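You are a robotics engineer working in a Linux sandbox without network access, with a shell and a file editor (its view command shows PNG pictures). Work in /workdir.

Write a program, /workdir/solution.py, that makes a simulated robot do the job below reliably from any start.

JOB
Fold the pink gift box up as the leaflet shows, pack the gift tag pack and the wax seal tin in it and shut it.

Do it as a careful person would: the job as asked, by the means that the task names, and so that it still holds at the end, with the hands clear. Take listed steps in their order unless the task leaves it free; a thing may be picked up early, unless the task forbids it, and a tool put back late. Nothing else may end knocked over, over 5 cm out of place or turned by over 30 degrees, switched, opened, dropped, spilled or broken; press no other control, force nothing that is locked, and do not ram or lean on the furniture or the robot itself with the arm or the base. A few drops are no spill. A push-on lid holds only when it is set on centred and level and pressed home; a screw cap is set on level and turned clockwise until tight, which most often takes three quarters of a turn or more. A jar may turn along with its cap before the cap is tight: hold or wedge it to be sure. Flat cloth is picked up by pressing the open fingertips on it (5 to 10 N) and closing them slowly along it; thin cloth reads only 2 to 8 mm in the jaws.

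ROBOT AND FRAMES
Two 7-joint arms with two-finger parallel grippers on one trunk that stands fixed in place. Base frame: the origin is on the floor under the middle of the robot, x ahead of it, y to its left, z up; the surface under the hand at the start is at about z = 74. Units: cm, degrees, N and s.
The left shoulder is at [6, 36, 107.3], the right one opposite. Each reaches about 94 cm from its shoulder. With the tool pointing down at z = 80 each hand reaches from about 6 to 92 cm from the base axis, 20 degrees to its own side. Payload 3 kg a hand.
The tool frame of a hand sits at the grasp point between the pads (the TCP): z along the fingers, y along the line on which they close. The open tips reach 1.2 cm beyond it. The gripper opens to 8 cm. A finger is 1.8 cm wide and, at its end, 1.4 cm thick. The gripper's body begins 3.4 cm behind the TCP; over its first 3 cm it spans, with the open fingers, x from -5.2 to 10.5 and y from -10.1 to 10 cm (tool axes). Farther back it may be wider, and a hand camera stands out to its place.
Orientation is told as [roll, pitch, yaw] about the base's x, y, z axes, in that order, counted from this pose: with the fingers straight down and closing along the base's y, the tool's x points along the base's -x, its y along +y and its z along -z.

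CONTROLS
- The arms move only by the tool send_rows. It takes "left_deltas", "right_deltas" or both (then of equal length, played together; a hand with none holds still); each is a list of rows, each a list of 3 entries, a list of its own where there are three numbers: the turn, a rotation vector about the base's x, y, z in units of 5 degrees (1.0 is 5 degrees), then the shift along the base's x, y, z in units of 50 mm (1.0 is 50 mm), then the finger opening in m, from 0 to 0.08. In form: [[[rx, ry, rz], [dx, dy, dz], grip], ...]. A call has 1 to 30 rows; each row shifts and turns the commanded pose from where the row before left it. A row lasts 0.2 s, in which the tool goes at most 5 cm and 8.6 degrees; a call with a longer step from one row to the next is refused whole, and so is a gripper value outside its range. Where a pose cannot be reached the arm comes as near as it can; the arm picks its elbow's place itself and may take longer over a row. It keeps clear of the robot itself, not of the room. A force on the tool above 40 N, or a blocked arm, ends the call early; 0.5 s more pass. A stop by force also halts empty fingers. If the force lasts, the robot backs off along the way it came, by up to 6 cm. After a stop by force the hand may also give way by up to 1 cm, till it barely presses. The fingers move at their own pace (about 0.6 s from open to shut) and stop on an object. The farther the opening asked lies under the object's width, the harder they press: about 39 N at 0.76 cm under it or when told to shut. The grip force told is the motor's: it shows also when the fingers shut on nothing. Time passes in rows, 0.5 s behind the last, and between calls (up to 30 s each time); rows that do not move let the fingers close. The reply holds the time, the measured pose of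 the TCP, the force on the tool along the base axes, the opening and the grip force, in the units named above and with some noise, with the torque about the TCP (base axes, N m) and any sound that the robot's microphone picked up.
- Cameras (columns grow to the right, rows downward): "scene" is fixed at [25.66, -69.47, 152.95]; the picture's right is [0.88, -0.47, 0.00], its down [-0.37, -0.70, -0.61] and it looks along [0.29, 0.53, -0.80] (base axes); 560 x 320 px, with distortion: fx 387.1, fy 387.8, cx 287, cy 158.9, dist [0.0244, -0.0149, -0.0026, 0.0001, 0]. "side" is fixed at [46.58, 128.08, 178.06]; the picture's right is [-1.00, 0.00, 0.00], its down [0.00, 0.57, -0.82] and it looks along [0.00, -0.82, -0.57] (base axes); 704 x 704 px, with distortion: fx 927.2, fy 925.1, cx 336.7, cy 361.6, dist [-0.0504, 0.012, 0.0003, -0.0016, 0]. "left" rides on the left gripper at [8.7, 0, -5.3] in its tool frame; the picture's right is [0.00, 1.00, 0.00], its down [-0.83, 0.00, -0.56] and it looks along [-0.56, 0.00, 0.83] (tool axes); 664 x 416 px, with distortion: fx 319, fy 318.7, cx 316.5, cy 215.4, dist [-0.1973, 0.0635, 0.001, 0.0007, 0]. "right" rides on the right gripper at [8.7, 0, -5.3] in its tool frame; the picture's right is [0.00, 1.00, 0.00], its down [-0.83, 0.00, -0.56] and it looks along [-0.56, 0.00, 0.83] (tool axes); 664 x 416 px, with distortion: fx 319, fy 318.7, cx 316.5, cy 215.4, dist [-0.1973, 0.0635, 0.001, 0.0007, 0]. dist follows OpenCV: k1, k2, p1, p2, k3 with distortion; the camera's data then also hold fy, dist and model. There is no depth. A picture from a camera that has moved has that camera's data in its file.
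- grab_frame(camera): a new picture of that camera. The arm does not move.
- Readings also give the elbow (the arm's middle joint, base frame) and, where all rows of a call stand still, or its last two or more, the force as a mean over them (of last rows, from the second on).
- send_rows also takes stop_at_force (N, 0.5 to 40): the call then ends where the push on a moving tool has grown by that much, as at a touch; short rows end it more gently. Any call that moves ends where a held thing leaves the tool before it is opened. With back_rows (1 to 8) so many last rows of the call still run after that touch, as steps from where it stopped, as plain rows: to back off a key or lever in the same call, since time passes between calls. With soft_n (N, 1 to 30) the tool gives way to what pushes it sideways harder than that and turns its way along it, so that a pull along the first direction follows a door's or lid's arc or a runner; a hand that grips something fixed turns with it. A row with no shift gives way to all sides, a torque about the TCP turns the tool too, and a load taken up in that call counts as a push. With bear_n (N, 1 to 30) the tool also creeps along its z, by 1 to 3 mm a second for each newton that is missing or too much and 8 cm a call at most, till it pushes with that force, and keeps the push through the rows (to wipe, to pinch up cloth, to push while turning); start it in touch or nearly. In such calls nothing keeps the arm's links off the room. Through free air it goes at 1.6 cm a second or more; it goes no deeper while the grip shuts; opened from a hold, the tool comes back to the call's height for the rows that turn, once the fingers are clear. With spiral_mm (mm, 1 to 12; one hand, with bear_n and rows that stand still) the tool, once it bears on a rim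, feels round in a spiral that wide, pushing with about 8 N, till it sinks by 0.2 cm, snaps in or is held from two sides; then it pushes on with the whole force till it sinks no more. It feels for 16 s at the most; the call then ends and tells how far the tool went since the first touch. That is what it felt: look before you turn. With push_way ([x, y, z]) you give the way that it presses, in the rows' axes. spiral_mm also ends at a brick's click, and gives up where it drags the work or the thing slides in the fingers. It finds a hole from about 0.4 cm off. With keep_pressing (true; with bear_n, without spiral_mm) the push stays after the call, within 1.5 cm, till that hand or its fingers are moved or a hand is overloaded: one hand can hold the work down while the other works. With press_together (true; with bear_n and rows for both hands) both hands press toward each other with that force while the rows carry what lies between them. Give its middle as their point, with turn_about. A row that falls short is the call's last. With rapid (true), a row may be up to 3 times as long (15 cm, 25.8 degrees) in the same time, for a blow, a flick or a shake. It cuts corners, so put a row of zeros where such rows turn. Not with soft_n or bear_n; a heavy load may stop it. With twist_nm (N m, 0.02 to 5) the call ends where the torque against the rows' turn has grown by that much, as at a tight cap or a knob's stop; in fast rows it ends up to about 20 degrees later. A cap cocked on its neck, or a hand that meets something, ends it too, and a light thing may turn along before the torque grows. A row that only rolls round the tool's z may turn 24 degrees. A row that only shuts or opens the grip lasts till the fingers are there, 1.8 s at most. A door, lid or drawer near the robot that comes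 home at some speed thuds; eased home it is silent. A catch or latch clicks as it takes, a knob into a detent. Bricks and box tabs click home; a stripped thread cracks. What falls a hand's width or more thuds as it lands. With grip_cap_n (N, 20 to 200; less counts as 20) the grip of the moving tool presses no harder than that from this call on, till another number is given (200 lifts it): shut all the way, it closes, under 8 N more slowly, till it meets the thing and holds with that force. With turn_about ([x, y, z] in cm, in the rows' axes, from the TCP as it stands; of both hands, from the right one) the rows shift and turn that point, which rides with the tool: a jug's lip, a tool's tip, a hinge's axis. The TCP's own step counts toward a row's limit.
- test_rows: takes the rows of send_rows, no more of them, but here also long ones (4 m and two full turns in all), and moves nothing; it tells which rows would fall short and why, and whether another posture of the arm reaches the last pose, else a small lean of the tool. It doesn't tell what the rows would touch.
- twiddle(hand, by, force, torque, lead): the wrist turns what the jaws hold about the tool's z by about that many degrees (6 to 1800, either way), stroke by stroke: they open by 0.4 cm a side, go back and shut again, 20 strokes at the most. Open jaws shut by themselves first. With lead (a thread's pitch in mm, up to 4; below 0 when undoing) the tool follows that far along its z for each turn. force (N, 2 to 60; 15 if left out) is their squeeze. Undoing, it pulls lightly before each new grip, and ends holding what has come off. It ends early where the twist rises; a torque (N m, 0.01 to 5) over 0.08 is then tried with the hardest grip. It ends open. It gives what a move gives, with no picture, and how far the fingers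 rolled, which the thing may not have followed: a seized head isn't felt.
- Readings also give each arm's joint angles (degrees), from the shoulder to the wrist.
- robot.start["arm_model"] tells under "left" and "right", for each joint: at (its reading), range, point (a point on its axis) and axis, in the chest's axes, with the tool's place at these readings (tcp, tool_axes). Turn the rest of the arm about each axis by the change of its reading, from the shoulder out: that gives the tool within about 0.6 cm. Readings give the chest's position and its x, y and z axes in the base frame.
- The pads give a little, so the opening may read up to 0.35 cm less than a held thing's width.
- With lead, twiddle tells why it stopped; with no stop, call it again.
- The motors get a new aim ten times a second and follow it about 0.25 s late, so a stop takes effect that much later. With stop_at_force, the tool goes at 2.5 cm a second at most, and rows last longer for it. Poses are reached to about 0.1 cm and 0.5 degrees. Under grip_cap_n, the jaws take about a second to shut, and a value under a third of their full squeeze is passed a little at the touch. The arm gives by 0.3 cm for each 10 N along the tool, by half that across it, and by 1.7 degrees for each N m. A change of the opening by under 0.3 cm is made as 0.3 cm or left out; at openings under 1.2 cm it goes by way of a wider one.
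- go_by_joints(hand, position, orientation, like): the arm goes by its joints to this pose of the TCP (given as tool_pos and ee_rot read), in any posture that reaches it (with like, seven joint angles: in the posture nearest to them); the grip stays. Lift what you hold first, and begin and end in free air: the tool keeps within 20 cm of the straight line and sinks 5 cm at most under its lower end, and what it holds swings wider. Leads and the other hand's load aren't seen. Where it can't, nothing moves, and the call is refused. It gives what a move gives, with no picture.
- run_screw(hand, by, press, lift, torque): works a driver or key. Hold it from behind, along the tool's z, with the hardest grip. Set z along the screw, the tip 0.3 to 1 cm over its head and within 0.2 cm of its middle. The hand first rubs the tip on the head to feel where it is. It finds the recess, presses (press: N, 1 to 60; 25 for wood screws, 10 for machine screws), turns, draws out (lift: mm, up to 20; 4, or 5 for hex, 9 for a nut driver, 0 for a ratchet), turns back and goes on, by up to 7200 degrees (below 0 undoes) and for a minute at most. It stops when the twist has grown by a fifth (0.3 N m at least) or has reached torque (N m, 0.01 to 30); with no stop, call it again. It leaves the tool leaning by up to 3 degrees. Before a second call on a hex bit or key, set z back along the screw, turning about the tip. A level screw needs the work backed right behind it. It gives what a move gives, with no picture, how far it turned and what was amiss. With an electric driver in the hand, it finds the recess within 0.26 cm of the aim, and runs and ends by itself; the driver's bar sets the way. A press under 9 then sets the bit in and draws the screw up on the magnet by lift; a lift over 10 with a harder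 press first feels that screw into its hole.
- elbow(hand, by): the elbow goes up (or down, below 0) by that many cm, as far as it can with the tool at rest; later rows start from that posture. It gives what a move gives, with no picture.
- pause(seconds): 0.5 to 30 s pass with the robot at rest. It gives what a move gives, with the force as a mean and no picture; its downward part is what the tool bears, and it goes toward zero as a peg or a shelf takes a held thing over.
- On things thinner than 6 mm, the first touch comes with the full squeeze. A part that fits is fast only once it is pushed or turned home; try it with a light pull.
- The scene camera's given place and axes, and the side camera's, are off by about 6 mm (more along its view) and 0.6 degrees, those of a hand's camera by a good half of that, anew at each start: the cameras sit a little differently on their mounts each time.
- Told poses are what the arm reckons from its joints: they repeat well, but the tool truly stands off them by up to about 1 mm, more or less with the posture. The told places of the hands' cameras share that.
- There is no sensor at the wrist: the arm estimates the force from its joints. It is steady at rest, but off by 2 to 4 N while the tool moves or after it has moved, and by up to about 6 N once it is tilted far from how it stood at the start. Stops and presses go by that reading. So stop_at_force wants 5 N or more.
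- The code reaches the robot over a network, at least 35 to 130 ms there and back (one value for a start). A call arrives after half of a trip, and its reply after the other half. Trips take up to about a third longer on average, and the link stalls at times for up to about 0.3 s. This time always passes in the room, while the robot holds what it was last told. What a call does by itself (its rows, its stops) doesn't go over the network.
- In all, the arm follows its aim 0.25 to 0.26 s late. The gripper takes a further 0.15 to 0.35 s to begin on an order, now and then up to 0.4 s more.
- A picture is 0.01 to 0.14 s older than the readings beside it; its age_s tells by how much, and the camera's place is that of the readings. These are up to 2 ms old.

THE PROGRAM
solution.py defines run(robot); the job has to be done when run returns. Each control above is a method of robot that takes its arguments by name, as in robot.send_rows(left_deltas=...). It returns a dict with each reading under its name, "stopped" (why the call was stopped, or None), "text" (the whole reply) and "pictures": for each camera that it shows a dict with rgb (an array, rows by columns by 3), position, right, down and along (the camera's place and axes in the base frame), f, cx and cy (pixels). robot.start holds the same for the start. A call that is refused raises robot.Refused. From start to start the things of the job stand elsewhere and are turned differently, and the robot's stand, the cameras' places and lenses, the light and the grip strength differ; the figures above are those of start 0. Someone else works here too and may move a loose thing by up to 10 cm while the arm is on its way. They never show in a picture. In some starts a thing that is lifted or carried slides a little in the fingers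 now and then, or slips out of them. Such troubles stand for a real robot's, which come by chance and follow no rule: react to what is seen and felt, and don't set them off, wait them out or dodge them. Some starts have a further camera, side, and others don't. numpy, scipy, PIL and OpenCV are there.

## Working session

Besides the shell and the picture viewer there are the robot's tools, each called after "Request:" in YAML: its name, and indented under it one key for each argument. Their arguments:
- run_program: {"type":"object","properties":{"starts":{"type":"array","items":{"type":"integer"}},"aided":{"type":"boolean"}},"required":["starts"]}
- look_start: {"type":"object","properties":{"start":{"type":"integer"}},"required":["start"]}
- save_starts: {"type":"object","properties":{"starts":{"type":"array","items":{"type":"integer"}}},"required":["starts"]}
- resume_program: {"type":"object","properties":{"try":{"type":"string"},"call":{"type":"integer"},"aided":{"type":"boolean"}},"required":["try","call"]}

Start 0 reads:
time_s: 0.0
left_tool_pos: [58.01, 23.1, 102.21]
left_ee_rot: [0.0, 0.0, 0.0]
left_contact_force: [0.0, 0.0, 0.0]
left_moment: [0.0, 0.0, 0.0]
left_opening: 8.0
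left_grasp_force: 0.2
left_joint angles: [9.0, 1.1, 4.9, 124.8, -0.1, 54.1, 14.0]
left_elbow: [14.58, 33.9, 138.71]
right_tool_pos: [57.96, -26.48, 98.73]
right_ee_rot: [0.0, 0.0, 0.0]
right_contact_force: [0.0, 0.0, 0.0]
right_moment: [0.0, 0.0, 0.0]
right_opening: 8.0
right_grasp_force: 0.0
right_joint angles: [5.7, 2.6, 4.7, 128.6, -0.3, 48.7, 10.6]
right_elbow: [15.49, -34.38, 138.5]
chest position: [0.01, 0.01, 107.31]
chest axes: [[1.0, 0.0, 0.0], [0.0, 1.0, 0.0], [0.0, 0.0, 1.0]]
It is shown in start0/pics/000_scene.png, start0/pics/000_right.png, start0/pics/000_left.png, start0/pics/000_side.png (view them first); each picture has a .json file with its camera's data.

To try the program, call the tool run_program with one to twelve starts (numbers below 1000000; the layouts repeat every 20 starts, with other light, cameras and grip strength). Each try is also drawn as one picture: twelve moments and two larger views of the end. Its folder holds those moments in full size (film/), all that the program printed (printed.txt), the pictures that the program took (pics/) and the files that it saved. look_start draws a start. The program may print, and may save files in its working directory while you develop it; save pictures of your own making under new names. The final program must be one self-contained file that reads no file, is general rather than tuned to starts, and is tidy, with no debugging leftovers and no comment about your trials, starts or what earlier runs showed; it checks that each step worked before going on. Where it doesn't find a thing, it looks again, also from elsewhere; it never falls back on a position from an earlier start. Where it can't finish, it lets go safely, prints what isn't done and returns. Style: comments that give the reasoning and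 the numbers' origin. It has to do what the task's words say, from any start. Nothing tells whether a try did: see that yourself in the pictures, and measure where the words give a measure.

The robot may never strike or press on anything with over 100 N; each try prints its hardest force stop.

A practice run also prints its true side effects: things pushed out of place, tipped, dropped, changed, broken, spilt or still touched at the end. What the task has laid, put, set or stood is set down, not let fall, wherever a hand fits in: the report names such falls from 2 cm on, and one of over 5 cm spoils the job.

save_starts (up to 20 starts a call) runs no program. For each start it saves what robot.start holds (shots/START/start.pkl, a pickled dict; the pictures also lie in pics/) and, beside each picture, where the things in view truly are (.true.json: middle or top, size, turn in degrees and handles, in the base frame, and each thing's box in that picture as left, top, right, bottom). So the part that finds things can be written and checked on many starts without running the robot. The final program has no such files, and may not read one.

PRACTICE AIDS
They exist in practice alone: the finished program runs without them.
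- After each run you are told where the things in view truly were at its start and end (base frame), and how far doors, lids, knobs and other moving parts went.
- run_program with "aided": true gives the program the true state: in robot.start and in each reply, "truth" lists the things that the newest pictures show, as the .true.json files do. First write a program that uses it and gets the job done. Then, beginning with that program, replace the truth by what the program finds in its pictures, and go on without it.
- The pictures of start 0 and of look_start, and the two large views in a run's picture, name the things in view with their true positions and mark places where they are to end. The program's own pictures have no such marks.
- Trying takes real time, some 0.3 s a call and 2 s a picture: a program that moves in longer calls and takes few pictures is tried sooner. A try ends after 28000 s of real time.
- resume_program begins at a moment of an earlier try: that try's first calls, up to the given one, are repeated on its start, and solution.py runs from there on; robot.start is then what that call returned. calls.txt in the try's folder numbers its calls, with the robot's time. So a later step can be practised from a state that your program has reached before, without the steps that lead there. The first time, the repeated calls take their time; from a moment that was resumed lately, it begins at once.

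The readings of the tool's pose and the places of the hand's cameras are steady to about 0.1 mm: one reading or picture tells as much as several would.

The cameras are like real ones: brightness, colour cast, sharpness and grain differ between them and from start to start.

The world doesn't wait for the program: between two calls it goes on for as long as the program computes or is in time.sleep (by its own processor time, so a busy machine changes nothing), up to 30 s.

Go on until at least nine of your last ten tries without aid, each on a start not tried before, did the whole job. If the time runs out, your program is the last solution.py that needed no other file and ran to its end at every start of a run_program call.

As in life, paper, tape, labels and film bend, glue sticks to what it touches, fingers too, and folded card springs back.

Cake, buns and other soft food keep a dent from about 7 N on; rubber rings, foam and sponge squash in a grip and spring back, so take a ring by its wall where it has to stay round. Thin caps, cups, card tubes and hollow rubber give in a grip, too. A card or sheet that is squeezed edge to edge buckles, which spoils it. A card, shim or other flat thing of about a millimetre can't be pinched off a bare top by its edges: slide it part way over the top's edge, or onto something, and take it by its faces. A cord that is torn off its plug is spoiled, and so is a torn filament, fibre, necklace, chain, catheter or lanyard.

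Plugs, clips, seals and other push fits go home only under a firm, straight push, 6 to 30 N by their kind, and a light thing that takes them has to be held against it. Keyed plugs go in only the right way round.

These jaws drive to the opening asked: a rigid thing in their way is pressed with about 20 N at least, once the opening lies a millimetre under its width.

```bash
cd /workdir; ls -laR . | head -60; nproc; free -g; python3 -V; cat start0/pics/*.json
```

```text
.:
total 16
drwxr-xr-x  4 agent agent 4096 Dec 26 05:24 .
drwxr-xr-x 22 root  root  4096 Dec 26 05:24 ..
drwxr-xr-x  2 agent agent 4096 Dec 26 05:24 pics
drwxr-xr-x  3 agent agent 4096 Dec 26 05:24 start0

./pics:
total 8
drwxr-xr-x 2 agent agent 4096 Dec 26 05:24 .
drwxr-xr-x 4 agent agent 4096 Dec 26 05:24 ..

./start0:
total 12
drwxr-xr-x 3 agent agent 4096 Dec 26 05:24 .
drwxr-xr-x 4 agent agent 4096 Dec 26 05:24 ..
drwxr-xr-x 2 agent agent 4096 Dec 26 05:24 pics

./start0/pics:
total 1492
drwxr-xr-x 2 agent agent   4096 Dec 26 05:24 .
drwxr-xr-x 3 agent agent   4096 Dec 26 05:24 ..
-rw-r--r-- 1 agent agent    272 Jan  1  1970 000_left.json
-rw-r--r-- 1 agent agent 316582 Jan  1  1970 000_left.png
-rw-r--r-- 1 agent agent    271 Jan  1  1970 000_right.json
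-rw-r--r-- 1 agent agent 355616 Jan  1  1970 000_right.png
-rw-r--r-- 1 agent agent    276 Jan  1  1970 000_scene.json
-rw-r--r-- 1 agent agent 256290 Jan  1  1970 000_scene.png
-rw-r--r-- 1 agent agent    262 Jan  1  1970 000_side.json
-rw-r--r-- 1 agent agent 566025 Jan  1  1970 000_side.png
2
               total        used        free      shared  buff/cache   available
Mem:               3           0           3           0           0           3
Swap:              0           0           0
Python 3.13.15
{"position": [49.27, 23.12, 107.62], "right": [-0.0008, 1.0, -0.0008], "down": [0.8272, 0.0011, 0.5619], "along": [0.5619, -0.0003, -0.8272], "f": 319.0, "cx": 316.5, "cy": 215.4, "fy": 318.7, "dist": [-0.1973, 0.0635, 0.001, 0.0007, 0], "model": "radial", "age_s": 0.023}{"position": [49.26, -26.64, 104.1], "right": [0.0003, 1.0, 0.0001], "down": [0.8268, -0.0003, 0.5625], "along": [0.5625, -0.0002, -0.8268], "f": 319.0, "cx": 316.5, "cy": 215.4, "fy": 318.7, "dist": [-0.1973, 0.0635, 0.001, 0.0007, 0], "model": "radial", "age_s": 0.044}{"position": [25.66, -69.47, 152.95], "right": [0.8823, -0.4708, 0.0], "down": [-0.3745, -0.7019, -0.6058], "along": [0.2852, 0.5345, -0.7956], "f": 387.1, "cx": 287.0, "cy": 158.9, "fy": 387.8, "dist": [0.0244, -0.0149, -0.0026, 0.0001, 0], "model": "radial", "age_s": 0.032}{"position": [46.58, 128.08, 178.06], "right": [-1.0, 0.0, 0.0], "down": [0.0, 0.5691, -0.8223], "along": [0.0, -0.8223, -0.5691], "f": 927.2, "cx": 336.7, "cy": 361.6, "fy": 925.1, "dist": [-0.0504, 0.012, 0.0003, -0.0016, 0], "model": "radial", "age_s": 0.027}
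```

View /workdir/start0/pics/000_scene.png

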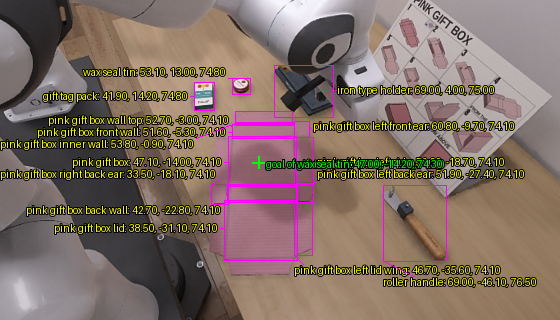

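View /workdir/start0/pics/000_right.png

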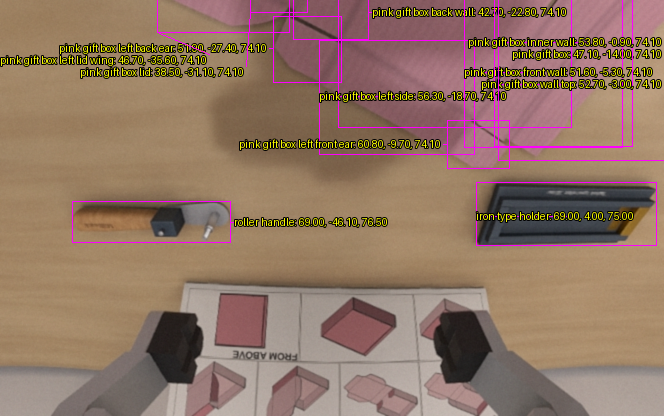

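View /workdir/start0/pics/000_left.png

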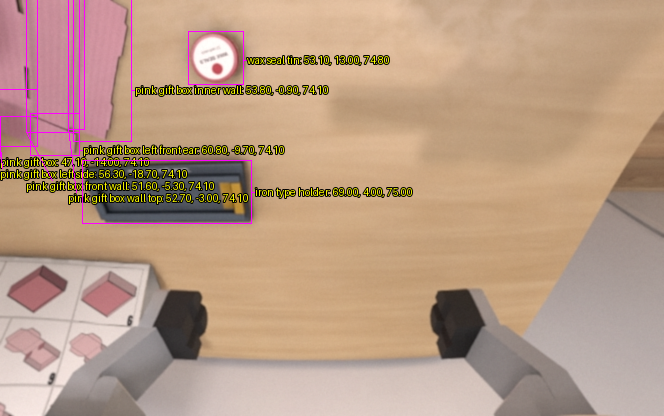

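View /workdir/start0/pics/000_side.png

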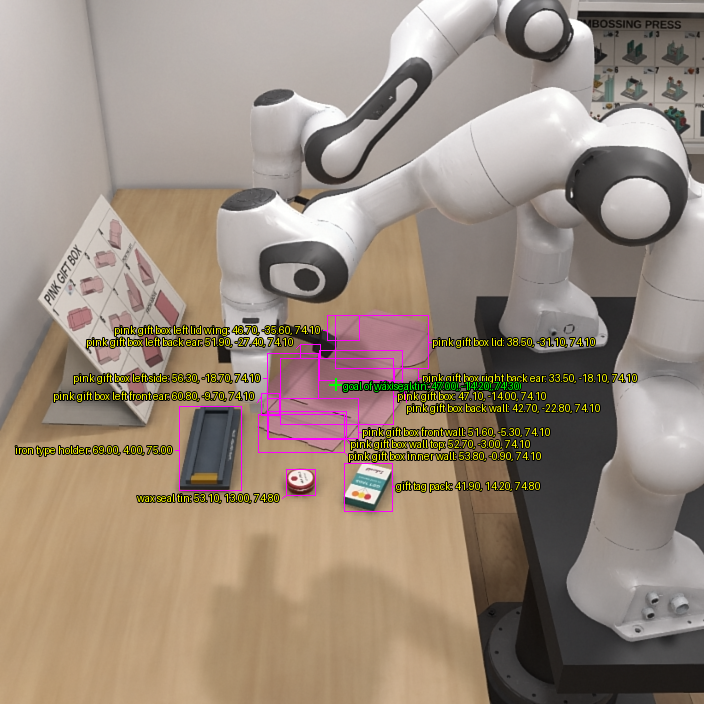

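Request:
save_starts:
  starts: [0,1,2,3,4,5,6,7,8,9,10,11,12,13,14,15,16,17,18,19]

```text
shots/0: start.pkl, pics/000_scene.true.json, pics/000_right.true.json, pics/000_left.true.json, pics/000_side.true.json
shots/1: start.pkl, pics/000_scene.true.json, pics/000_right.true.json, pics/000_left.true.json, pics/000_side.true.json
shots/2: start.pkl, pics/000_scene.true.json, pics/000_right.true.json, pics/000_left.true.json, pics/000_side.true.json
shots/3: start.pkl, pics/000_scene.true.json, pics/000_right.true.json, pics/000_left.true.json, pics/000_side.true.json
shots/4: start.pkl, pics/000_scene.true.json, pics/000_right.true.json, pics/000_left.true.json, pics/000_side.true.json
shots/5: start.pkl, pics/000_scene.true.json, pics/000_right.true.json, pics/000_left.true.json, pics/000_side.true.json
shots/6: start.pkl, pics/000_scene.true.json, pics/000_right.true.json, pics/000_left.true.json, pics/000_side.true.json
shots/7: start.pkl, pics/000_scene.true.json, pics/000_right.true.json, pics/000_left.true.json, pics/000_side.true.json
shots/8: start.pkl, pics/000_scene.true.json, pics/000_right.true.json, pics/000_left.true.json, pics/000_side.true.json
shots/9: start.pkl, pics/000_scene.true.json, pics/000_right.true.json, pics/000_left.true.json, pics/000_side.true.json
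shots/10: start.pkl, pics/000_scene.true.json, pics/000_right.true.json, pics/000_left.true.json, pics/000_side.true.json
shots/11: start.pkl, pics/000_scene.true.json, pics/000_right.true.json, pics/000_left.true.json, pics/000_side.true.json
shots/12: start.pkl, pics/000_scene.true.json, pics/000_right.true.json, pics/000_left.true.json, pics/000_side.true.json
shots/13: start.pkl, pics/000_scene.true.json, pics/000_right.true.json, pics/000_left.true.json, pics/000_side.true.json
shots/14: start.pkl, pics/000_scene.true.json, pics/000_right.true.json, pics/000_left.true.json, pics/000_side.true.json
shots/15: start.pkl, pics/000_scene.true.json, pics/000_right.true.json, pics/000_left.true.json, pics/000_side.true.json
shots/16: start.pkl, pics/000_scene.true.json, pics/000_right.true.json, pics/000_left.true.json, pics/000_side.true.json
shots/17: start.pkl, pics/000_scene.true.json, pics/000_right.true.json, pics/000_left.true.json, pics/000_side.true.json
shots/18: start.pkl, pics/000_scene.true.json, pics/000_right.true.json, pics/000_left.true.json, pics/000_side.true.json
shots/19: start.pkl, pics/000_scene.true.json, pics/000_right.true.json, pics/000_left.true.json, pics/000_side.true.json
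```

```bash
cd /workdir; ls -R shots/0 shots/1; cat shots/0/pics/000_scene.true.json; echo; python3 -c "
import pickle
d=pickle.load(open('shots/0/start.pkl','rb'))
for k,v in d.items():
    if k=='pictures':
        for c,p in v.items(): print(c,{a:(b if a!='rgb' else b.shape) for a,b in p.items()})
    else: print(k,v)
"
```

```text
shots/0:
pics
start.pkl

shots/0/pics:
000_left.json
000_left.png
000_left.true.json
000_right.json
000_right.png
000_right.true.json
000_scene.json
000_scene.png
000_scene.true.json
000_side.json
000_side.png
000_side.true.json

shots/1:
pics
start.pkl

shots/1/pics:
000_left.json
000_left.png
000_left.true.json
000_right.json
000_right.png
000_right.true.json
000_scene.json
000_scene.png
000_scene.true.json
000_side.json
000_side.png
000_side.true.json
{"time_s": 0.0, "things": [{"name": "pink gift box", "centre": [47.1, -14.0, 74.1], "size": [16.3, 15.3, 0.3], "yaw": 153.0, "tilt": 0, "foot_top_z": [74.0, 74.3], "box": [228, 136, 296, 186]}, {"name": "gift tag pack", "centre": [41.9, 14.2, 74.8], "size": [5.2, 9.0, 1.7], "yaw": -21.0, "tilt": 0, "foot_top_z": [74.0, 75.7], "box": [194, 82, 214, 110]}, {"name": "pink gift box inside", "top": [47.0, -14.2, 74.3], "size": [13.6, 11.6], "yaw": 153.0}, {"name": "wax seal tin", "centre": [53.1, 13.0, 74.8], "size": [4.8, 4.8, 1.7], "yaw": -76.0, "tilt": 0, "foot_top_z": [74.0, 75.7], "box": [232, 78, 250, 94]}, {"name": "pink gift box left back ear", "centre": [51.9, -27.4, 74.1], "handles": [[50.3, -28.6, 74.1]], "moves": "turns", "axis": [-0.89, 0.45, 0.0], "pivot": [53.1, -25.2, 74.1], "now": 0.0, "shut_open": [90.0, 0.0], "box": [297, 183, 313, 202]}, {"name": "pink gift box left side", "centre": [56.3, -18.7, 74.1], "moves": "turns", "axis": [-0.45, -0.89, 0.0], "pivot": [54.4, -17.7, 74.1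], "now": 0.0, "shut_open": [90.0, 0.0], "box": [294, 137, 313, 184]}, {"name": "pink gift box left lid wing", "centre": [46.7, -35.6, 74.1], "handles": [[47.2, -36.9, 74.1]], "moves": "turns", "axis": [-0.45, -0.89, 0.0], "pivot": [45.4, -34.6, 74.1], "now": 0.0, "shut_open": [90.0, 0.0], "box": [294, 202, 312, 255]}, {"name": "pink gift box back wall", "centre": [42.7, -22.8, 74.1], "moves": "turns", "axis": [-0.89, 0.45, 0.0], "pivot": [43.7, -20.9, 74.1], "now": -0.0, "shut_open": [90.0, 0.0], "box": [227, 184, 296, 202]}, {"name": "pink gift box left front ear", "centre": [60.8, -9.7, 74.1], "handles": [[61.0, -7.5, 74.1]], "moves": "turns", "axis": [0.89, -0.45, 0.0], "pivot": [59.7, -12.2, 74.1], "now": -0.0, "shut_open": [90.0, 0.0], "box": [294, 121, 309, 137]}, {"name": "pink gift box lid", "centre": [38.5, -31.1, 74.1], "moves": "turns", "axis": [-0.89, 0.45, 0.0], "pivot": [41.7, -24.7, 74.1], "now": 0.0, "shut_open": [90.0, 0.0], "box": [224, 200, 297, 260]}, {"name": "pink gift box front wall", "centre": [51.6, -5.3, 74.1], "moves": "turns", "axis": [0.89, -0.45, 0.0], "pivot": [50.6, -7.2, 74.1], "now": -0.0, "shut_open": [90.0, 0.0], "box": [232, 124, 294, 138]}, {"name": "roller handle", "centre": [69.0, -46.1, 76.5], "size": [19.4, 3.2, 4.9], "yaw": -90.0, "tilt": 0, "foot_top_z": [74.0, 78.9], "box": [383, 185, 446, 261]}, {"name": "pink gift box wall top", "centre": [52.7, -3.0, 74.1], "moves": "turns", "axis": [0.89, -0.45, 0.0], "pivot": [52.5, -3.4, 74.1], "now": -0.0, "shut_open": [90.0, 0.0], "box": [235, 122, 293, 125]}, {"name": "iron type holder", "centre": [69.0, 4.0, 75.0], "size": [21.1, 8.4, 2.1], "yaw": -90.0, "tilt": 0, "foot_top_z": [74.0, 76.1], "box": [274, 65, 333, 117]}, {"name": "pink gift box right back ear", "centre": [33.5, -18.1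, 74.1], "handles": [[33.1, -19.9, 74.1]], "moves": "turns", "axis": [-0.89, 0.45, 0.0], "pivot": [34.6, -15.9, 74.1], "now": 0.0, "shut_open": [90.0, 0.0], "box": [211, 185, 228, 204]}, {"name": "pink gift box inner wall", "centre": [53.8, -0.9, 74.1], "handles": [[54.4, 0.3, 74.1]], "moves": "turns", "axis": [0.89, -0.45, 0.0], "pivot": [52.8, -2.8, 74.1], "now": 0.0, "shut_open": [90.0, 0.0], "box": [235, 111, 292, 123]}]}
stopped None
text time_s: 0.0
left_tool_pos: [58.01, 23.1, 102.21]
left_ee_rot: [0.0, 0.0, 0.0]
left_contact_force: [0.0, 0.0, 0.0]
left_moment: [0.0, 0.0, 0.0]
left_opening: 8.0
left_grasp_force: 0.2
left_joint angles: [9.0, 1.1, 4.9, 124.8, -0.1, 54.1, 14.0]
left_elbow: [14.58, 33.9, 138.71]
right_tool_pos: [57.96, -26.48, 98.73]
right_ee_rot: [0.0, 0.0, 0.0]
right_contact_force: [0.0, 0.0, 0.0]
right_moment: [0.0, 0.0, 0.0]
right_opening: 8.0
right_grasp_force: 0.0
right_joint angles: [5.7, 2.6, 4.7, 128.6, -0.3, 48.7, 10.6]
right_elbow: [15.49, -34.38, 138.5]
chest position: [0.01, 0.01, 107.31]
chest axes: [[1.0, 0.0, 0.0], [0.0, 1.0, 0.0], [0.0, 0.0, 1.0]]
time_s 0.0
left_tool_pos [58.01, 23.1, 102.21]
left_ee_rot [0.0, 0.0, 0.0]
left_contact_force [0.0, 0.0, 0.0]
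left_moment [0.0, 0.0, 0.0]
left_opening 8.0
left_grasp_force 0.2
left_joint angles [9.0, 1.1, 4.9, 124.8, -0.1, 54.1, 14.0]
left_elbow [14.58, 33.9, 138.71]
right_tool_pos [57.96, -26.48, 98.73]
right_ee_rot [0.0, 0.0, 0.0]
right_contact_force [0.0, 0.0, 0.0]
right_moment [0.0, 0.0, 0.0]
right_opening 8.0
right_grasp_force 0.0
right_joint angles [5.7, 2.6, 4.7, 128.6, -0.3, 48.7, 10.6]
right_elbow [15.49, -34.38, 138.5]
chest position [0.01, 0.01, 107.31]
chest axes [[1.0, 0.0, 0.0], [0.0, 1.0, 0.0], [0.0, 0.0, 1.0]]
scene {'position': array([ 25.66, -69.47, 152.95]), 'right': array([ 0.8823, -0.4708,  0.    ]), 'down': array([-0.3745, -0.7019, -0.6058]), 'along': array([ 0.2852,  0.5345, -0.7956]), 'f': 387.1, 'cx': 287.0, 'cy': 158.9, 'fy': 387.8, 'dist': array([ 0.0244, -0.0149, -0.0026,  0.0001,  0.    ]), 'model': 'radial', 'age_s': 0.032, 'rgb': (320, 560, 3)}
right {'position': array([ 49.26, -26.64, 104.1 ]), 'right': array([3.e-04, 1.e+00, 1.e-04]), 'down': array([ 8.268e-01, -3.000e-04,  5.625e-01]), 'along': array([ 5.625e-01, -2.000e-04, -8.268e-01]), 'f': 319.0, 'cx': 316.5, 'cy': 215.4, 'fy': 318.7, 'dist': array([-0.1973,  0.0635,  0.001 ,  0.0007,  0.    ]), 'model': 'radial', 'age_s': 0.044, 'rgb': (416, 664, 3)}
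left {'position': array([ 49.27,  23.12, 107.62]), 'right': array([-8.e-04,  1.e+00, -8.e-04]), 'down': array([0.8272, 0.0011, 0.5619]), 'along': array([ 5.619e-01, -3.000e-04, -8.272e-01]), 'f': 319.0, 'cx': 316.5, 'cy': 215.4, 'fy': 318.7, 'dist': array([-0.1973,  0.0635,  0.001 ,  0.0007,  0.    ]), 'model': 'radial', 'age_s': 0.023, 'rgb': (416, 664, 3)}
side {'position': array([ 46.58, 128.08, 178.06]), 'right': array([-1.,  0.,  0.]), 'down': array([ 0.    ,  0.5691, -0.8223]), 'along': array([ 0.    , -0.8223, -0.5691]), 'f': 927.2, 'cx': 336.7, 'cy': 361.6, 'fy': 925.1, 'dist': array([-0.0504,  0.012 ,  0.0003, -0.0016,  0.    ]), 'model': 'radial', 'age_s': 0.027, 'rgb': (704, 704, 3)}
arm_model {'left': {'at': [9.01, 1.06, 4.91, 124.85, -0.06, 54.07, 13.99], 'range': [[-164.0, 164.0], [-99.0, 99.0], [-164.0, 164.0], [6.0, 174.0], [-164.0, 164.0], [-33.0, 179.0], [-209.0, 119.0]], 'point': [[6.0, 36.0, 0.0], [6.0, 36.0, 0.0], [6.58, 35.91, 31.59], [14.59, 33.92, 31.44], [49.46, 25.25, 15.6], [49.46, 25.25, 15.6], [58.01, 23.12, 4.9]], 'axis': [[0.0, 0.0, -1.0], [0.1567, 0.9877, 0.0], [-0.0183, 0.0029, -0.9998], [0.2406, 0.9706, -0.0016], [-0.7859, 0.1958, 0.5865], [0.2412, 0.9705, -0.0007], [-0.0001, 0.0008, 1.0]], 'slides': [False, False, False, False, False, False, False], 'tcp': [58.01, 23.11, -5.1], 'tool_axes': [[-1.0, -0.0007, -0.0001], [-0.0007, 1.0, -0.0008], [0.0001, -0.0008, -1.0]]}, 'right': {'at': [5.66, 2.62, 4.74, 128.6, -0.29, 48.75, 10.63], 'range': [[-164.0, 164.0], [-99.0, 99.0], [-164.0, 164.0], [6.0, 174.0], [-164.0, 164.0], [-33.0, 179.0], [-209.0, 119.0]], 'point': [[6.0, -36.0, 0.0], [6.0, -36.0, 0.0], [7.43, -35.86, 31.57], [15.54, -34.37, 31.19], [49.29, -28.1, 12.1], [49.29, -28.1, 12.1], [57.95, -26.48, 1.41]], 'axis': [[0.0, 0.0, 1.0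], [-0.0987, 0.9951, 0.0], [0.0454, 0.0045, 0.999], [-0.1805, 0.9836, 0.0038], [0.7395, 0.1383, -0.6588], [-0.1838, 0.983, 0.0], [0.0008, 0.0001, -1.0]], 'slides': [False, False, False, False, False, False, False], 'tcp': [57.95, -26.48, -8.59], 'tool_axes': [[-1.0, 0.0006, -0.0008], [0.0006, 1.0, 0.0001], [0.0008, 0.0001, -1.0]]}}
```

```bash
cd /workdir; mkdir -p tmp; python3 -c "
import json,glob,cv2,numpy as np,pickle
for s in range(20):
    T={}
    for f in glob.glob(f'shots/{s}/pics/*.true.json'):
        for t in json.load(open(f))['things']: T[t['name']]=t
    d=pickle.load(open(f'shots/{s}/start.pkl','rb'))
    print(s,list(d['pictures']),d['left_tool_pos'],d['right_tool_pos'],d['chest position'])
    for n,t in T.items():
        if 'size' in t: print('    ',n,t.get('centre',t.get('top')),t['size'],t['yaw'],t.get('foot_top_z'))
ims=[cv2.imread(f'shots/{s}/pics/000_scene.png') for s in range(20)]
print([i.shape for i in ims])
ims=[cv2.resize(i,(560,320)) for i in ims]
for k in range(2):
    rows=[np.hstack(ims[k*12+r*3:k*12+r*3+3]+[np.zeros_like(ims[0])]*(3-len(ims[k*12+r*3:k*12+r*3+3]))) for r in range(4 if k==0 else 3)]
    cv2.imwrite(f'tmp/scenes{k}.png',np.vstack(rows))
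"
```

```text
0 ['scene', 'right', 'left', 'side'] [58.01, 23.1, 102.21] [57.96, -26.48, 98.73] [0.01, 0.01, 107.31]
     pink gift box [47.1, -14.0, 74.1] [16.3, 15.3, 0.3] 153.0 [74.0, 74.3]
     gift tag pack [41.9, 14.2, 74.8] [5.2, 9.0, 1.7] -21.0 [74.0, 75.7]
     pink gift box inside [47.0, -14.2, 74.3] [13.6, 11.6] 153.0 None
     wax seal tin [53.1, 13.0, 74.8] [4.8, 4.8, 1.7] -76.0 [74.0, 75.7]
     roller handle [69.0, -46.1, 76.5] [19.4, 3.2, 4.9] -90.0 [74.0, 78.9]
     iron type holder [69.0, 4.0, 75.0] [21.1, 8.4, 2.1] -90.0 [74.0, 76.1]
1 ['scene', 'right', 'left', 'side'] [51.21, 10.42, 105.56] [43.21, -31.15, 104.74] [0.0, -0.01, 107.3]
     pink gift box [45.2, -22.3, 74.1] [16.3, 15.3, 0.3] 146.0 [74.0, 74.3]
     gift tag pack [35.2, 12.3, 74.8] [5.2, 9.0, 1.7] 152.0 [74.0, 75.7]
     pink gift box inside [45.1, -22.4, 74.3] [13.6, 11.6] 146.0 None
     wax seal tin [52.4, 8.7, 74.8] [4.8, 4.8, 1.7] -114.0 [74.0, 75.7]
     iron type holder [64.0, 4.0, 75.0] [21.1, 8.4, 2.1] -90.0 [74.0, 76.1]
2 ['scene', 'right', 'left', 'side'] [52.6, 25.4, 97.62] [61.61, -17.0, 106.79] [-0.0, 0.02, 107.31]
     pink gift box [43.5, -8.1, 74.1] [16.3, 15.3, 0.3] 158.0 [74.0, 74.3]
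     gift tag pack [35.5, 17.5, 74.8] [5.2, 9.0, 1.7] -108.0 [74.0, 75.7]
     pink gift box inside [43.4, -8.3, 74.3] [13.6, 11.6] 158.0 None
     wax seal tin [49.1, 16.9, 74.8] [4.8, 4.8, 1.7] -91.0 [74.0, 75.7]
     iron type holder [64.0, 9.0, 75.0] [21.1, 8.4, 2.1] -90.0 [74.0, 76.1]
     gift box leaflet [87.7, -15.3, 87.3] [42.0, 19.3, 26.5] -100.0 [74.0, 100.5]
     roller handle [64.0, -41.1, 76.5] [19.4, 3.2, 4.9] -90.0 [74.0, 78.9]
3 ['scene', 'right', 'left', 'side'] [51.28, 30.09, 103.29] [60.95, -19.67, 98.54] [0.01, 0.01, 107.28]
     pink gift box [45.1, -11.9, 74.1] [16.3, 15.3, 0.3] 178.0 [74.0, 74.3]
     gift tag pack [39.4, 16.8, 74.8] [5.2, 9.0, 1.7] 87.0 [74.0, 75.7]
     pink gift box inside [45.1, -12.0, 74.3] [13.6, 11.6] 178.0 None
     wax seal tin [49.1, 17.7, 74.8] [4.8, 4.8, 1.7] -77.0 [74.0, 75.7]
     gift box leaflet [88.3, -13.3, 87.3] [42.0, 19.3, 26.5] -92.0 [74.0, 100.5]
     roller handle [64.0, -41.1, 76.5] [19.4, 3.2, 4.9] -90.0 [74.0, 78.9]
4 ['scene', 'right', 'left', 'side'] [59.09, 32.75, 105.26] [49.0, -21.06, 97.65] [-0.01, -0.0, 107.3]
     pink gift box [47.8, -7.8, 74.1] [16.3, 15.3, 0.3] -180.0 [74.0, 74.3]
     gift tag pack [37.2, 15.1, 74.8] [5.2, 9.0, 1.7] -24.0 [74.0, 75.7]
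     pink gift box inside [47.8, -8.0, 74.3] [13.6, 11.6] -180.0 None
     wax seal tin [51.5, 15.2, 74.8] [4.8, 4.8, 1.7] -75.0 [74.0, 75.7]
5 ['scene', 'right', 'left', 'side'] [48.99, 19.5, 102.08] [46.13, -24.26, 103.49] [0.03, 0.01, 107.3]
     pink gift box [42.5, -16.7, 74.1] [16.3, 15.3, 0.3] -159.0 [74.0, 74.3]
     gift tag pack [35.5, 13.8, 74.8] [5.2, 9.0, 1.7] 104.0 [74.0, 75.7]
     pink gift box inside [42.6, -16.8, 74.3] [13.6, 11.6] -159.0 None
     wax seal tin [50.1, 14.2, 74.8] [4.8, 4.8, 1.7] -73.0 [74.0, 75.7]
     iron type holder [64.0, 9.0, 75.0] [21.1, 8.4, 2.1] -90.0 [74.0, 76.1]
6 ['scene', 'right', 'left', 'side'] [55.58, 24.57, 99.86] [56.51, -15.96, 101.24] [-0.0, -0.0, 107.29]
     pink gift box [51.6, -13.3, 74.1] [16.3, 15.3, 0.3] 155.0 [74.0, 74.3]
     gift tag pack [41.9, 16.3, 74.8] [5.2, 9.0, 1.7] -102.0 [74.0, 75.7]
     pink gift box inside [51.5, -13.4, 74.3] [13.6, 11.6] 155.0 None
     wax seal tin [59.3, 20.2, 74.8] [4.8, 4.8, 1.7] -105.0 [74.0, 75.7]
7 ['scene', 'right', 'left', 'side'] [52.96, 8.67, 101.13] [57.15, -32.09, 104.85] [0.0, -0.0, 107.3]
     pink gift box [42.8, -18.6, 74.1] [16.3, 15.3, 0.3] 158.0 [74.0, 74.3]
     gift tag pack [37.2, 13.9, 74.8] [5.2, 9.0, 1.7] 80.0 [74.0, 75.7]
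     pink gift box inside [42.8, -18.7, 74.3] [13.6, 11.6] 158.0 None
     wax seal tin [50.8, 11.3, 74.8] [4.8, 4.8, 1.7] -96.0 [74.0, 75.7]
     iron type holder [64.0, 4.0, 75.0] [21.1, 8.4, 2.1] -90.0 [74.0, 76.1]
     roller handle [64.0, -46.1, 76.5] [19.4, 3.2, 4.9] -90.0 [74.0, 78.9]
     gift box leaflet [82.0, -22.4, 87.3] [42.0, 19.3, 26.5] -96.0 [74.0, 100.5]
8 ['scene', 'right', 'left', 'side'] [69.18, 1.57, 99.19] [54.53, -38.05, 101.46] [0.01, 0.01, 107.3]
     pink gift box [44.4, -26.2, 74.1] [16.3, 15.3, 0.3] -112.0 [74.0, 74.3]
     gift tag pack [38.7, 4.5, 74.8] [5.2, 9.0, 1.7] 169.0 [74.0, 75.7]
     pink gift box inside [44.6, -26.3, 74.3] [13.6, 11.6] -112.0 None
     wax seal tin [51.9, 3.9, 74.8] [4.8, 4.8, 1.7] -116.0 [74.0, 75.7]
     iron type holder [64.0, -6.0, 75.0] [21.1, 8.4, 2.1] -90.0 [74.0, 76.1]
     roller handle [64.0, -56.1, 76.5] [19.4, 3.2, 4.9] -90.0 [74.0, 78.9]
     gift box leaflet [83.9, -28.8, 87.3] [42.0, 19.3, 26.5] -91.0 [74.0, 100.5]
9 ['scene', 'right', 'left', 'side'] [51.55, 23.11, 107.3] [53.91, -16.59, 104.51] [0.01, 0.01, 107.29]
     pink gift box [47.7, -13.7, 74.1] [16.3, 15.3, 0.3] -176.0 [74.0, 74.3]
     gift tag pack [35.3, 15.5, 74.8] [5.2, 9.0, 1.7] 158.0 [74.0, 75.7]
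     pink gift box inside [47.7, -13.9, 74.3] [13.6, 11.6] -176.0 None
     wax seal tin [52.0, 14.3, 74.8] [4.8, 4.8, 1.7] -109.0 [74.0, 75.7]
     gift box leaflet [81.7, -21.7, 87.3] [42.0, 19.3, 26.5] -91.0 [74.0, 100.5]
10 ['scene', 'right', 'left', 'side'] [64.77, 18.91, 104.46] [50.34, -20.54, 108.28] [-0.0, -0.0, 107.31]
     pink gift box [47.9, -16.4, 74.1] [16.3, 15.3, 0.3] 6.0 [74.0, 74.3]
     gift tag pack [35.7, 18.4, 74.8] [5.2, 9.0, 1.7] -59.0 [74.0, 75.7]
     pink gift box inside [47.9, -16.2, 74.3] [13.6, 11.6] 6.0 None
     wax seal tin [51.1, 20.1, 74.8] [4.8, 4.8, 1.7] -77.0 [74.0, 75.7]
     iron type holder [64.0, 9.0, 75.0] [21.1, 8.4, 2.1] -90.0 [74.0, 76.1]
11 ['scene', 'right', 'left', 'side'] [52.24, 24.76, 99.22] [55.78, -22.91, 107.25] [-0.01, -0.02, 107.29]
     pink gift box [53.0, -15.1, 74.1] [16.3, 15.3, 0.3] 148.0 [74.0, 74.3]
     gift tag pack [37.9, 13.6, 74.8] [5.2, 9.0, 1.7] -33.0 [74.0, 75.7]
     pink gift box inside [52.9, -15.2, 74.3] [13.6, 11.6] 148.0 None
     wax seal tin [50.8, 14.8, 74.8] [4.8, 4.8, 1.7] -55.0 [74.0, 75.7]
     iron type holder [69.0, 9.0, 75.0] [21.1, 8.4, 2.1] -90.0 [74.0, 76.1]
12 ['scene', 'right', 'left', 'side'] [67.16, 16.56, 99.87] [46.5, -37.65, 98.27] [0.0, 0.01, 107.3]
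     pink gift box [42.8, -27.9, 74.1] [16.3, 15.3, 0.3] 164.0 [74.0, 74.3]
     gift tag pack [33.7, 8.2, 74.8] [5.2, 9.0, 1.7] 85.0 [74.0, 75.7]
     pink gift box inside [42.8, -28.1, 74.3] [13.6, 11.6] 164.0 None
     wax seal tin [46.8, 4.0, 74.8] [4.8, 4.8, 1.7] -109.0 [74.0, 75.7]
     iron type holder [64.0, -1.0, 75.0] [21.1, 8.4, 2.1] -90.0 [74.0, 76.1]
13 ['scene', 'right', 'left', 'side'] [58.86, 12.94, 103.26] [41.15, -33.13, 98.85] [0.01, -0.01, 107.3]
     pink gift box [47.7, -18.1, 74.1] [16.3, 15.3, 0.3] -174.0 [74.0, 74.3]
     gift tag pack [31.4, 3.7, 74.8] [5.2, 9.0, 1.7] -142.0 [74.0, 75.7]
     pink gift box inside [47.7, -18.3, 74.3] [13.6, 11.6] -174.0 None
     wax seal tin [48.9, 5.0, 74.8] [4.8, 4.8, 1.7] -87.0 [74.0, 75.7]
     iron type holder [64.0, -1.0, 75.0] [21.1, 8.4, 2.1] -90.0 [74.0, 76.1]
14 ['scene', 'right', 'left', 'side'] [61.69, 25.7, 100.63] [55.64, -21.93, 104.58] [0.0, -0.01, 107.3]
     pink gift box [54.8, -16.3, 74.1] [16.3, 15.3, 0.3] 140.0 [74.0, 74.3]
     gift tag pack [50.4, 12.8, 74.8] [5.2, 9.0, 1.7] -166.0 [74.0, 75.7]
     pink gift box inside [54.7, -16.4, 74.3] [13.6, 11.6] 140.0 None
     wax seal tin [60.7, 11.1, 74.8] [4.8, 4.8, 1.7] -124.0 [74.0, 75.7]
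     iron type holder [74.0, 4.0, 75.0] [21.1, 8.4, 2.1] -90.0 [74.0, 76.1]
15 ['scene', 'right', 'left', 'side'] [49.95, 31.76, 98.81] [50.0, -12.63, 102.71] [-0.01, 0.01, 107.31]
     pink gift box [44.3, -5.8, 74.1] [16.3, 15.3, 0.3] 148.0 [74.0, 74.3]
     gift tag pack [36.3, 24.3, 74.8] [5.2, 9.0, 1.7] -7.0 [74.0, 75.7]
     pink gift box inside [44.2, -6.0, 74.3] [13.6, 11.6] 148.0 None
     wax seal tin [46.6, 20.1, 74.8] [4.8, 4.8, 1.7] -79.0 [74.0, 75.7]
     iron type holder [64.0, 14.0, 75.0] [21.1, 8.4, 2.1] -90.0 [74.0, 76.1]
16 ['scene', 'right', 'left', 'side'] [55.36, 11.55, 107.85] [49.92, -39.19, 99.75] [0.0, 0.0, 107.31]
     pink gift box [48.4, -22.3, 74.1] [16.3, 15.3, 0.3] -178.0 [74.0, 74.3]
     gift tag pack [39.9, 14.1, 74.8] [5.2, 9.0, 1.7] 163.0 [74.0, 75.7]
     pink gift box inside [48.4, -22.5, 74.3] [13.6, 11.6] -178.0 None
     wax seal tin [51.6, 13.7, 74.8] [4.8, 4.8, 1.7] -76.0 [74.0, 75.7]
     roller handle [64.0, -46.1, 76.5] [19.4, 3.2, 4.9] -90.0 [74.0, 78.9]
     iron type holder [64.0, 4.0, 75.0] [21.1, 8.4, 2.1] -90.0 [74.0, 76.1]
17 ['scene', 'right', 'left', 'side'] [49.37, 21.09, 108.09] [50.79, -22.18, 98.08] [0.0, 0.01, 107.28]
     pink gift box [41.5, -11.6, 74.1] [16.3, 15.3, 0.3] -149.0 [74.0, 74.3]
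     gift tag pack [36.5, 17.2, 74.8] [5.2, 9.0, 1.7] -69.0 [74.0, 75.7]
     pink gift box inside [41.5, -11.8, 74.3] [13.6, 11.6] -149.0 None
     wax seal tin [45.7, 16.7, 74.8] [4.8, 4.8, 1.7] -92.0 [74.0, 75.7]
     roller handle [64.0, -41.1, 76.5] [19.4, 3.2, 4.9] -90.0 [74.0, 78.9]
18 ['scene', 'right', 'left', 'side'] [63.36, 23.03, 100.89] [55.14, -38.07, 104.33] [0.02, -0.0, 107.31]
     pink gift box [46.0, -18.3, 74.1] [16.3, 15.3, 0.3] 159.0 [74.0, 74.3]
     gift tag pack [40.7, 9.8, 74.8] [5.2, 9.0, 1.7] 73.0 [74.0, 75.7]
     pink gift box inside [45.9, -18.5, 74.3] [13.6, 11.6] 159.0 None
     wax seal tin [52.1, 4.5, 74.8] [4.8, 4.8, 1.7] -61.0 [74.0, 75.7]
     roller handle [69.0, -51.1, 76.5] [19.4, 3.2, 4.9] -90.0 [74.0, 78.9]
     iron type holder [69.0, -1.0, 75.0] [21.1, 8.4, 2.1] -90.0 [74.0, 76.1]
19 ['scene', 'right', 'left', 'side'] [53.46, 10.47, 99.09] [53.29, -33.08, 106.91] [-0.01, -0.01, 107.3]
     pink gift box [47.0, -23.3, 74.1] [16.3, 15.3, 0.3] 173.0 [74.0, 74.3]
     gift tag pack [40.5, 6.0, 74.8] [5.2, 9.0, 1.7] -151.0 [74.0, 75.7]
     pink gift box inside [47.0, -23.5, 74.3] [13.6, 11.6] 173.0 None
     wax seal tin [51.8, 9.5, 74.8] [4.8, 4.8, 1.7] -113.0 [74.0, 75.7]
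     iron type holder [69.0, -1.0, 75.0] [21.1, 8.4, 2.1] -90.0 [74.0, 76.1]
[(320, 560, 3), (320, 560, 3), (320, 560, 3), (320, 560, 3), (320, 560, 3), (320, 560, 3), (320, 560, 3), (320, 560, 3), (320, 560, 3), (320, 560, 3), (320, 560, 3), (320, 560, 3), (320, 560, 3), (320, 560, 3), (320, 560, 3), (320, 560, 3), (320, 560, 3), (320, 560, 3), (320, 560, 3), (320, 560, 3)]
```

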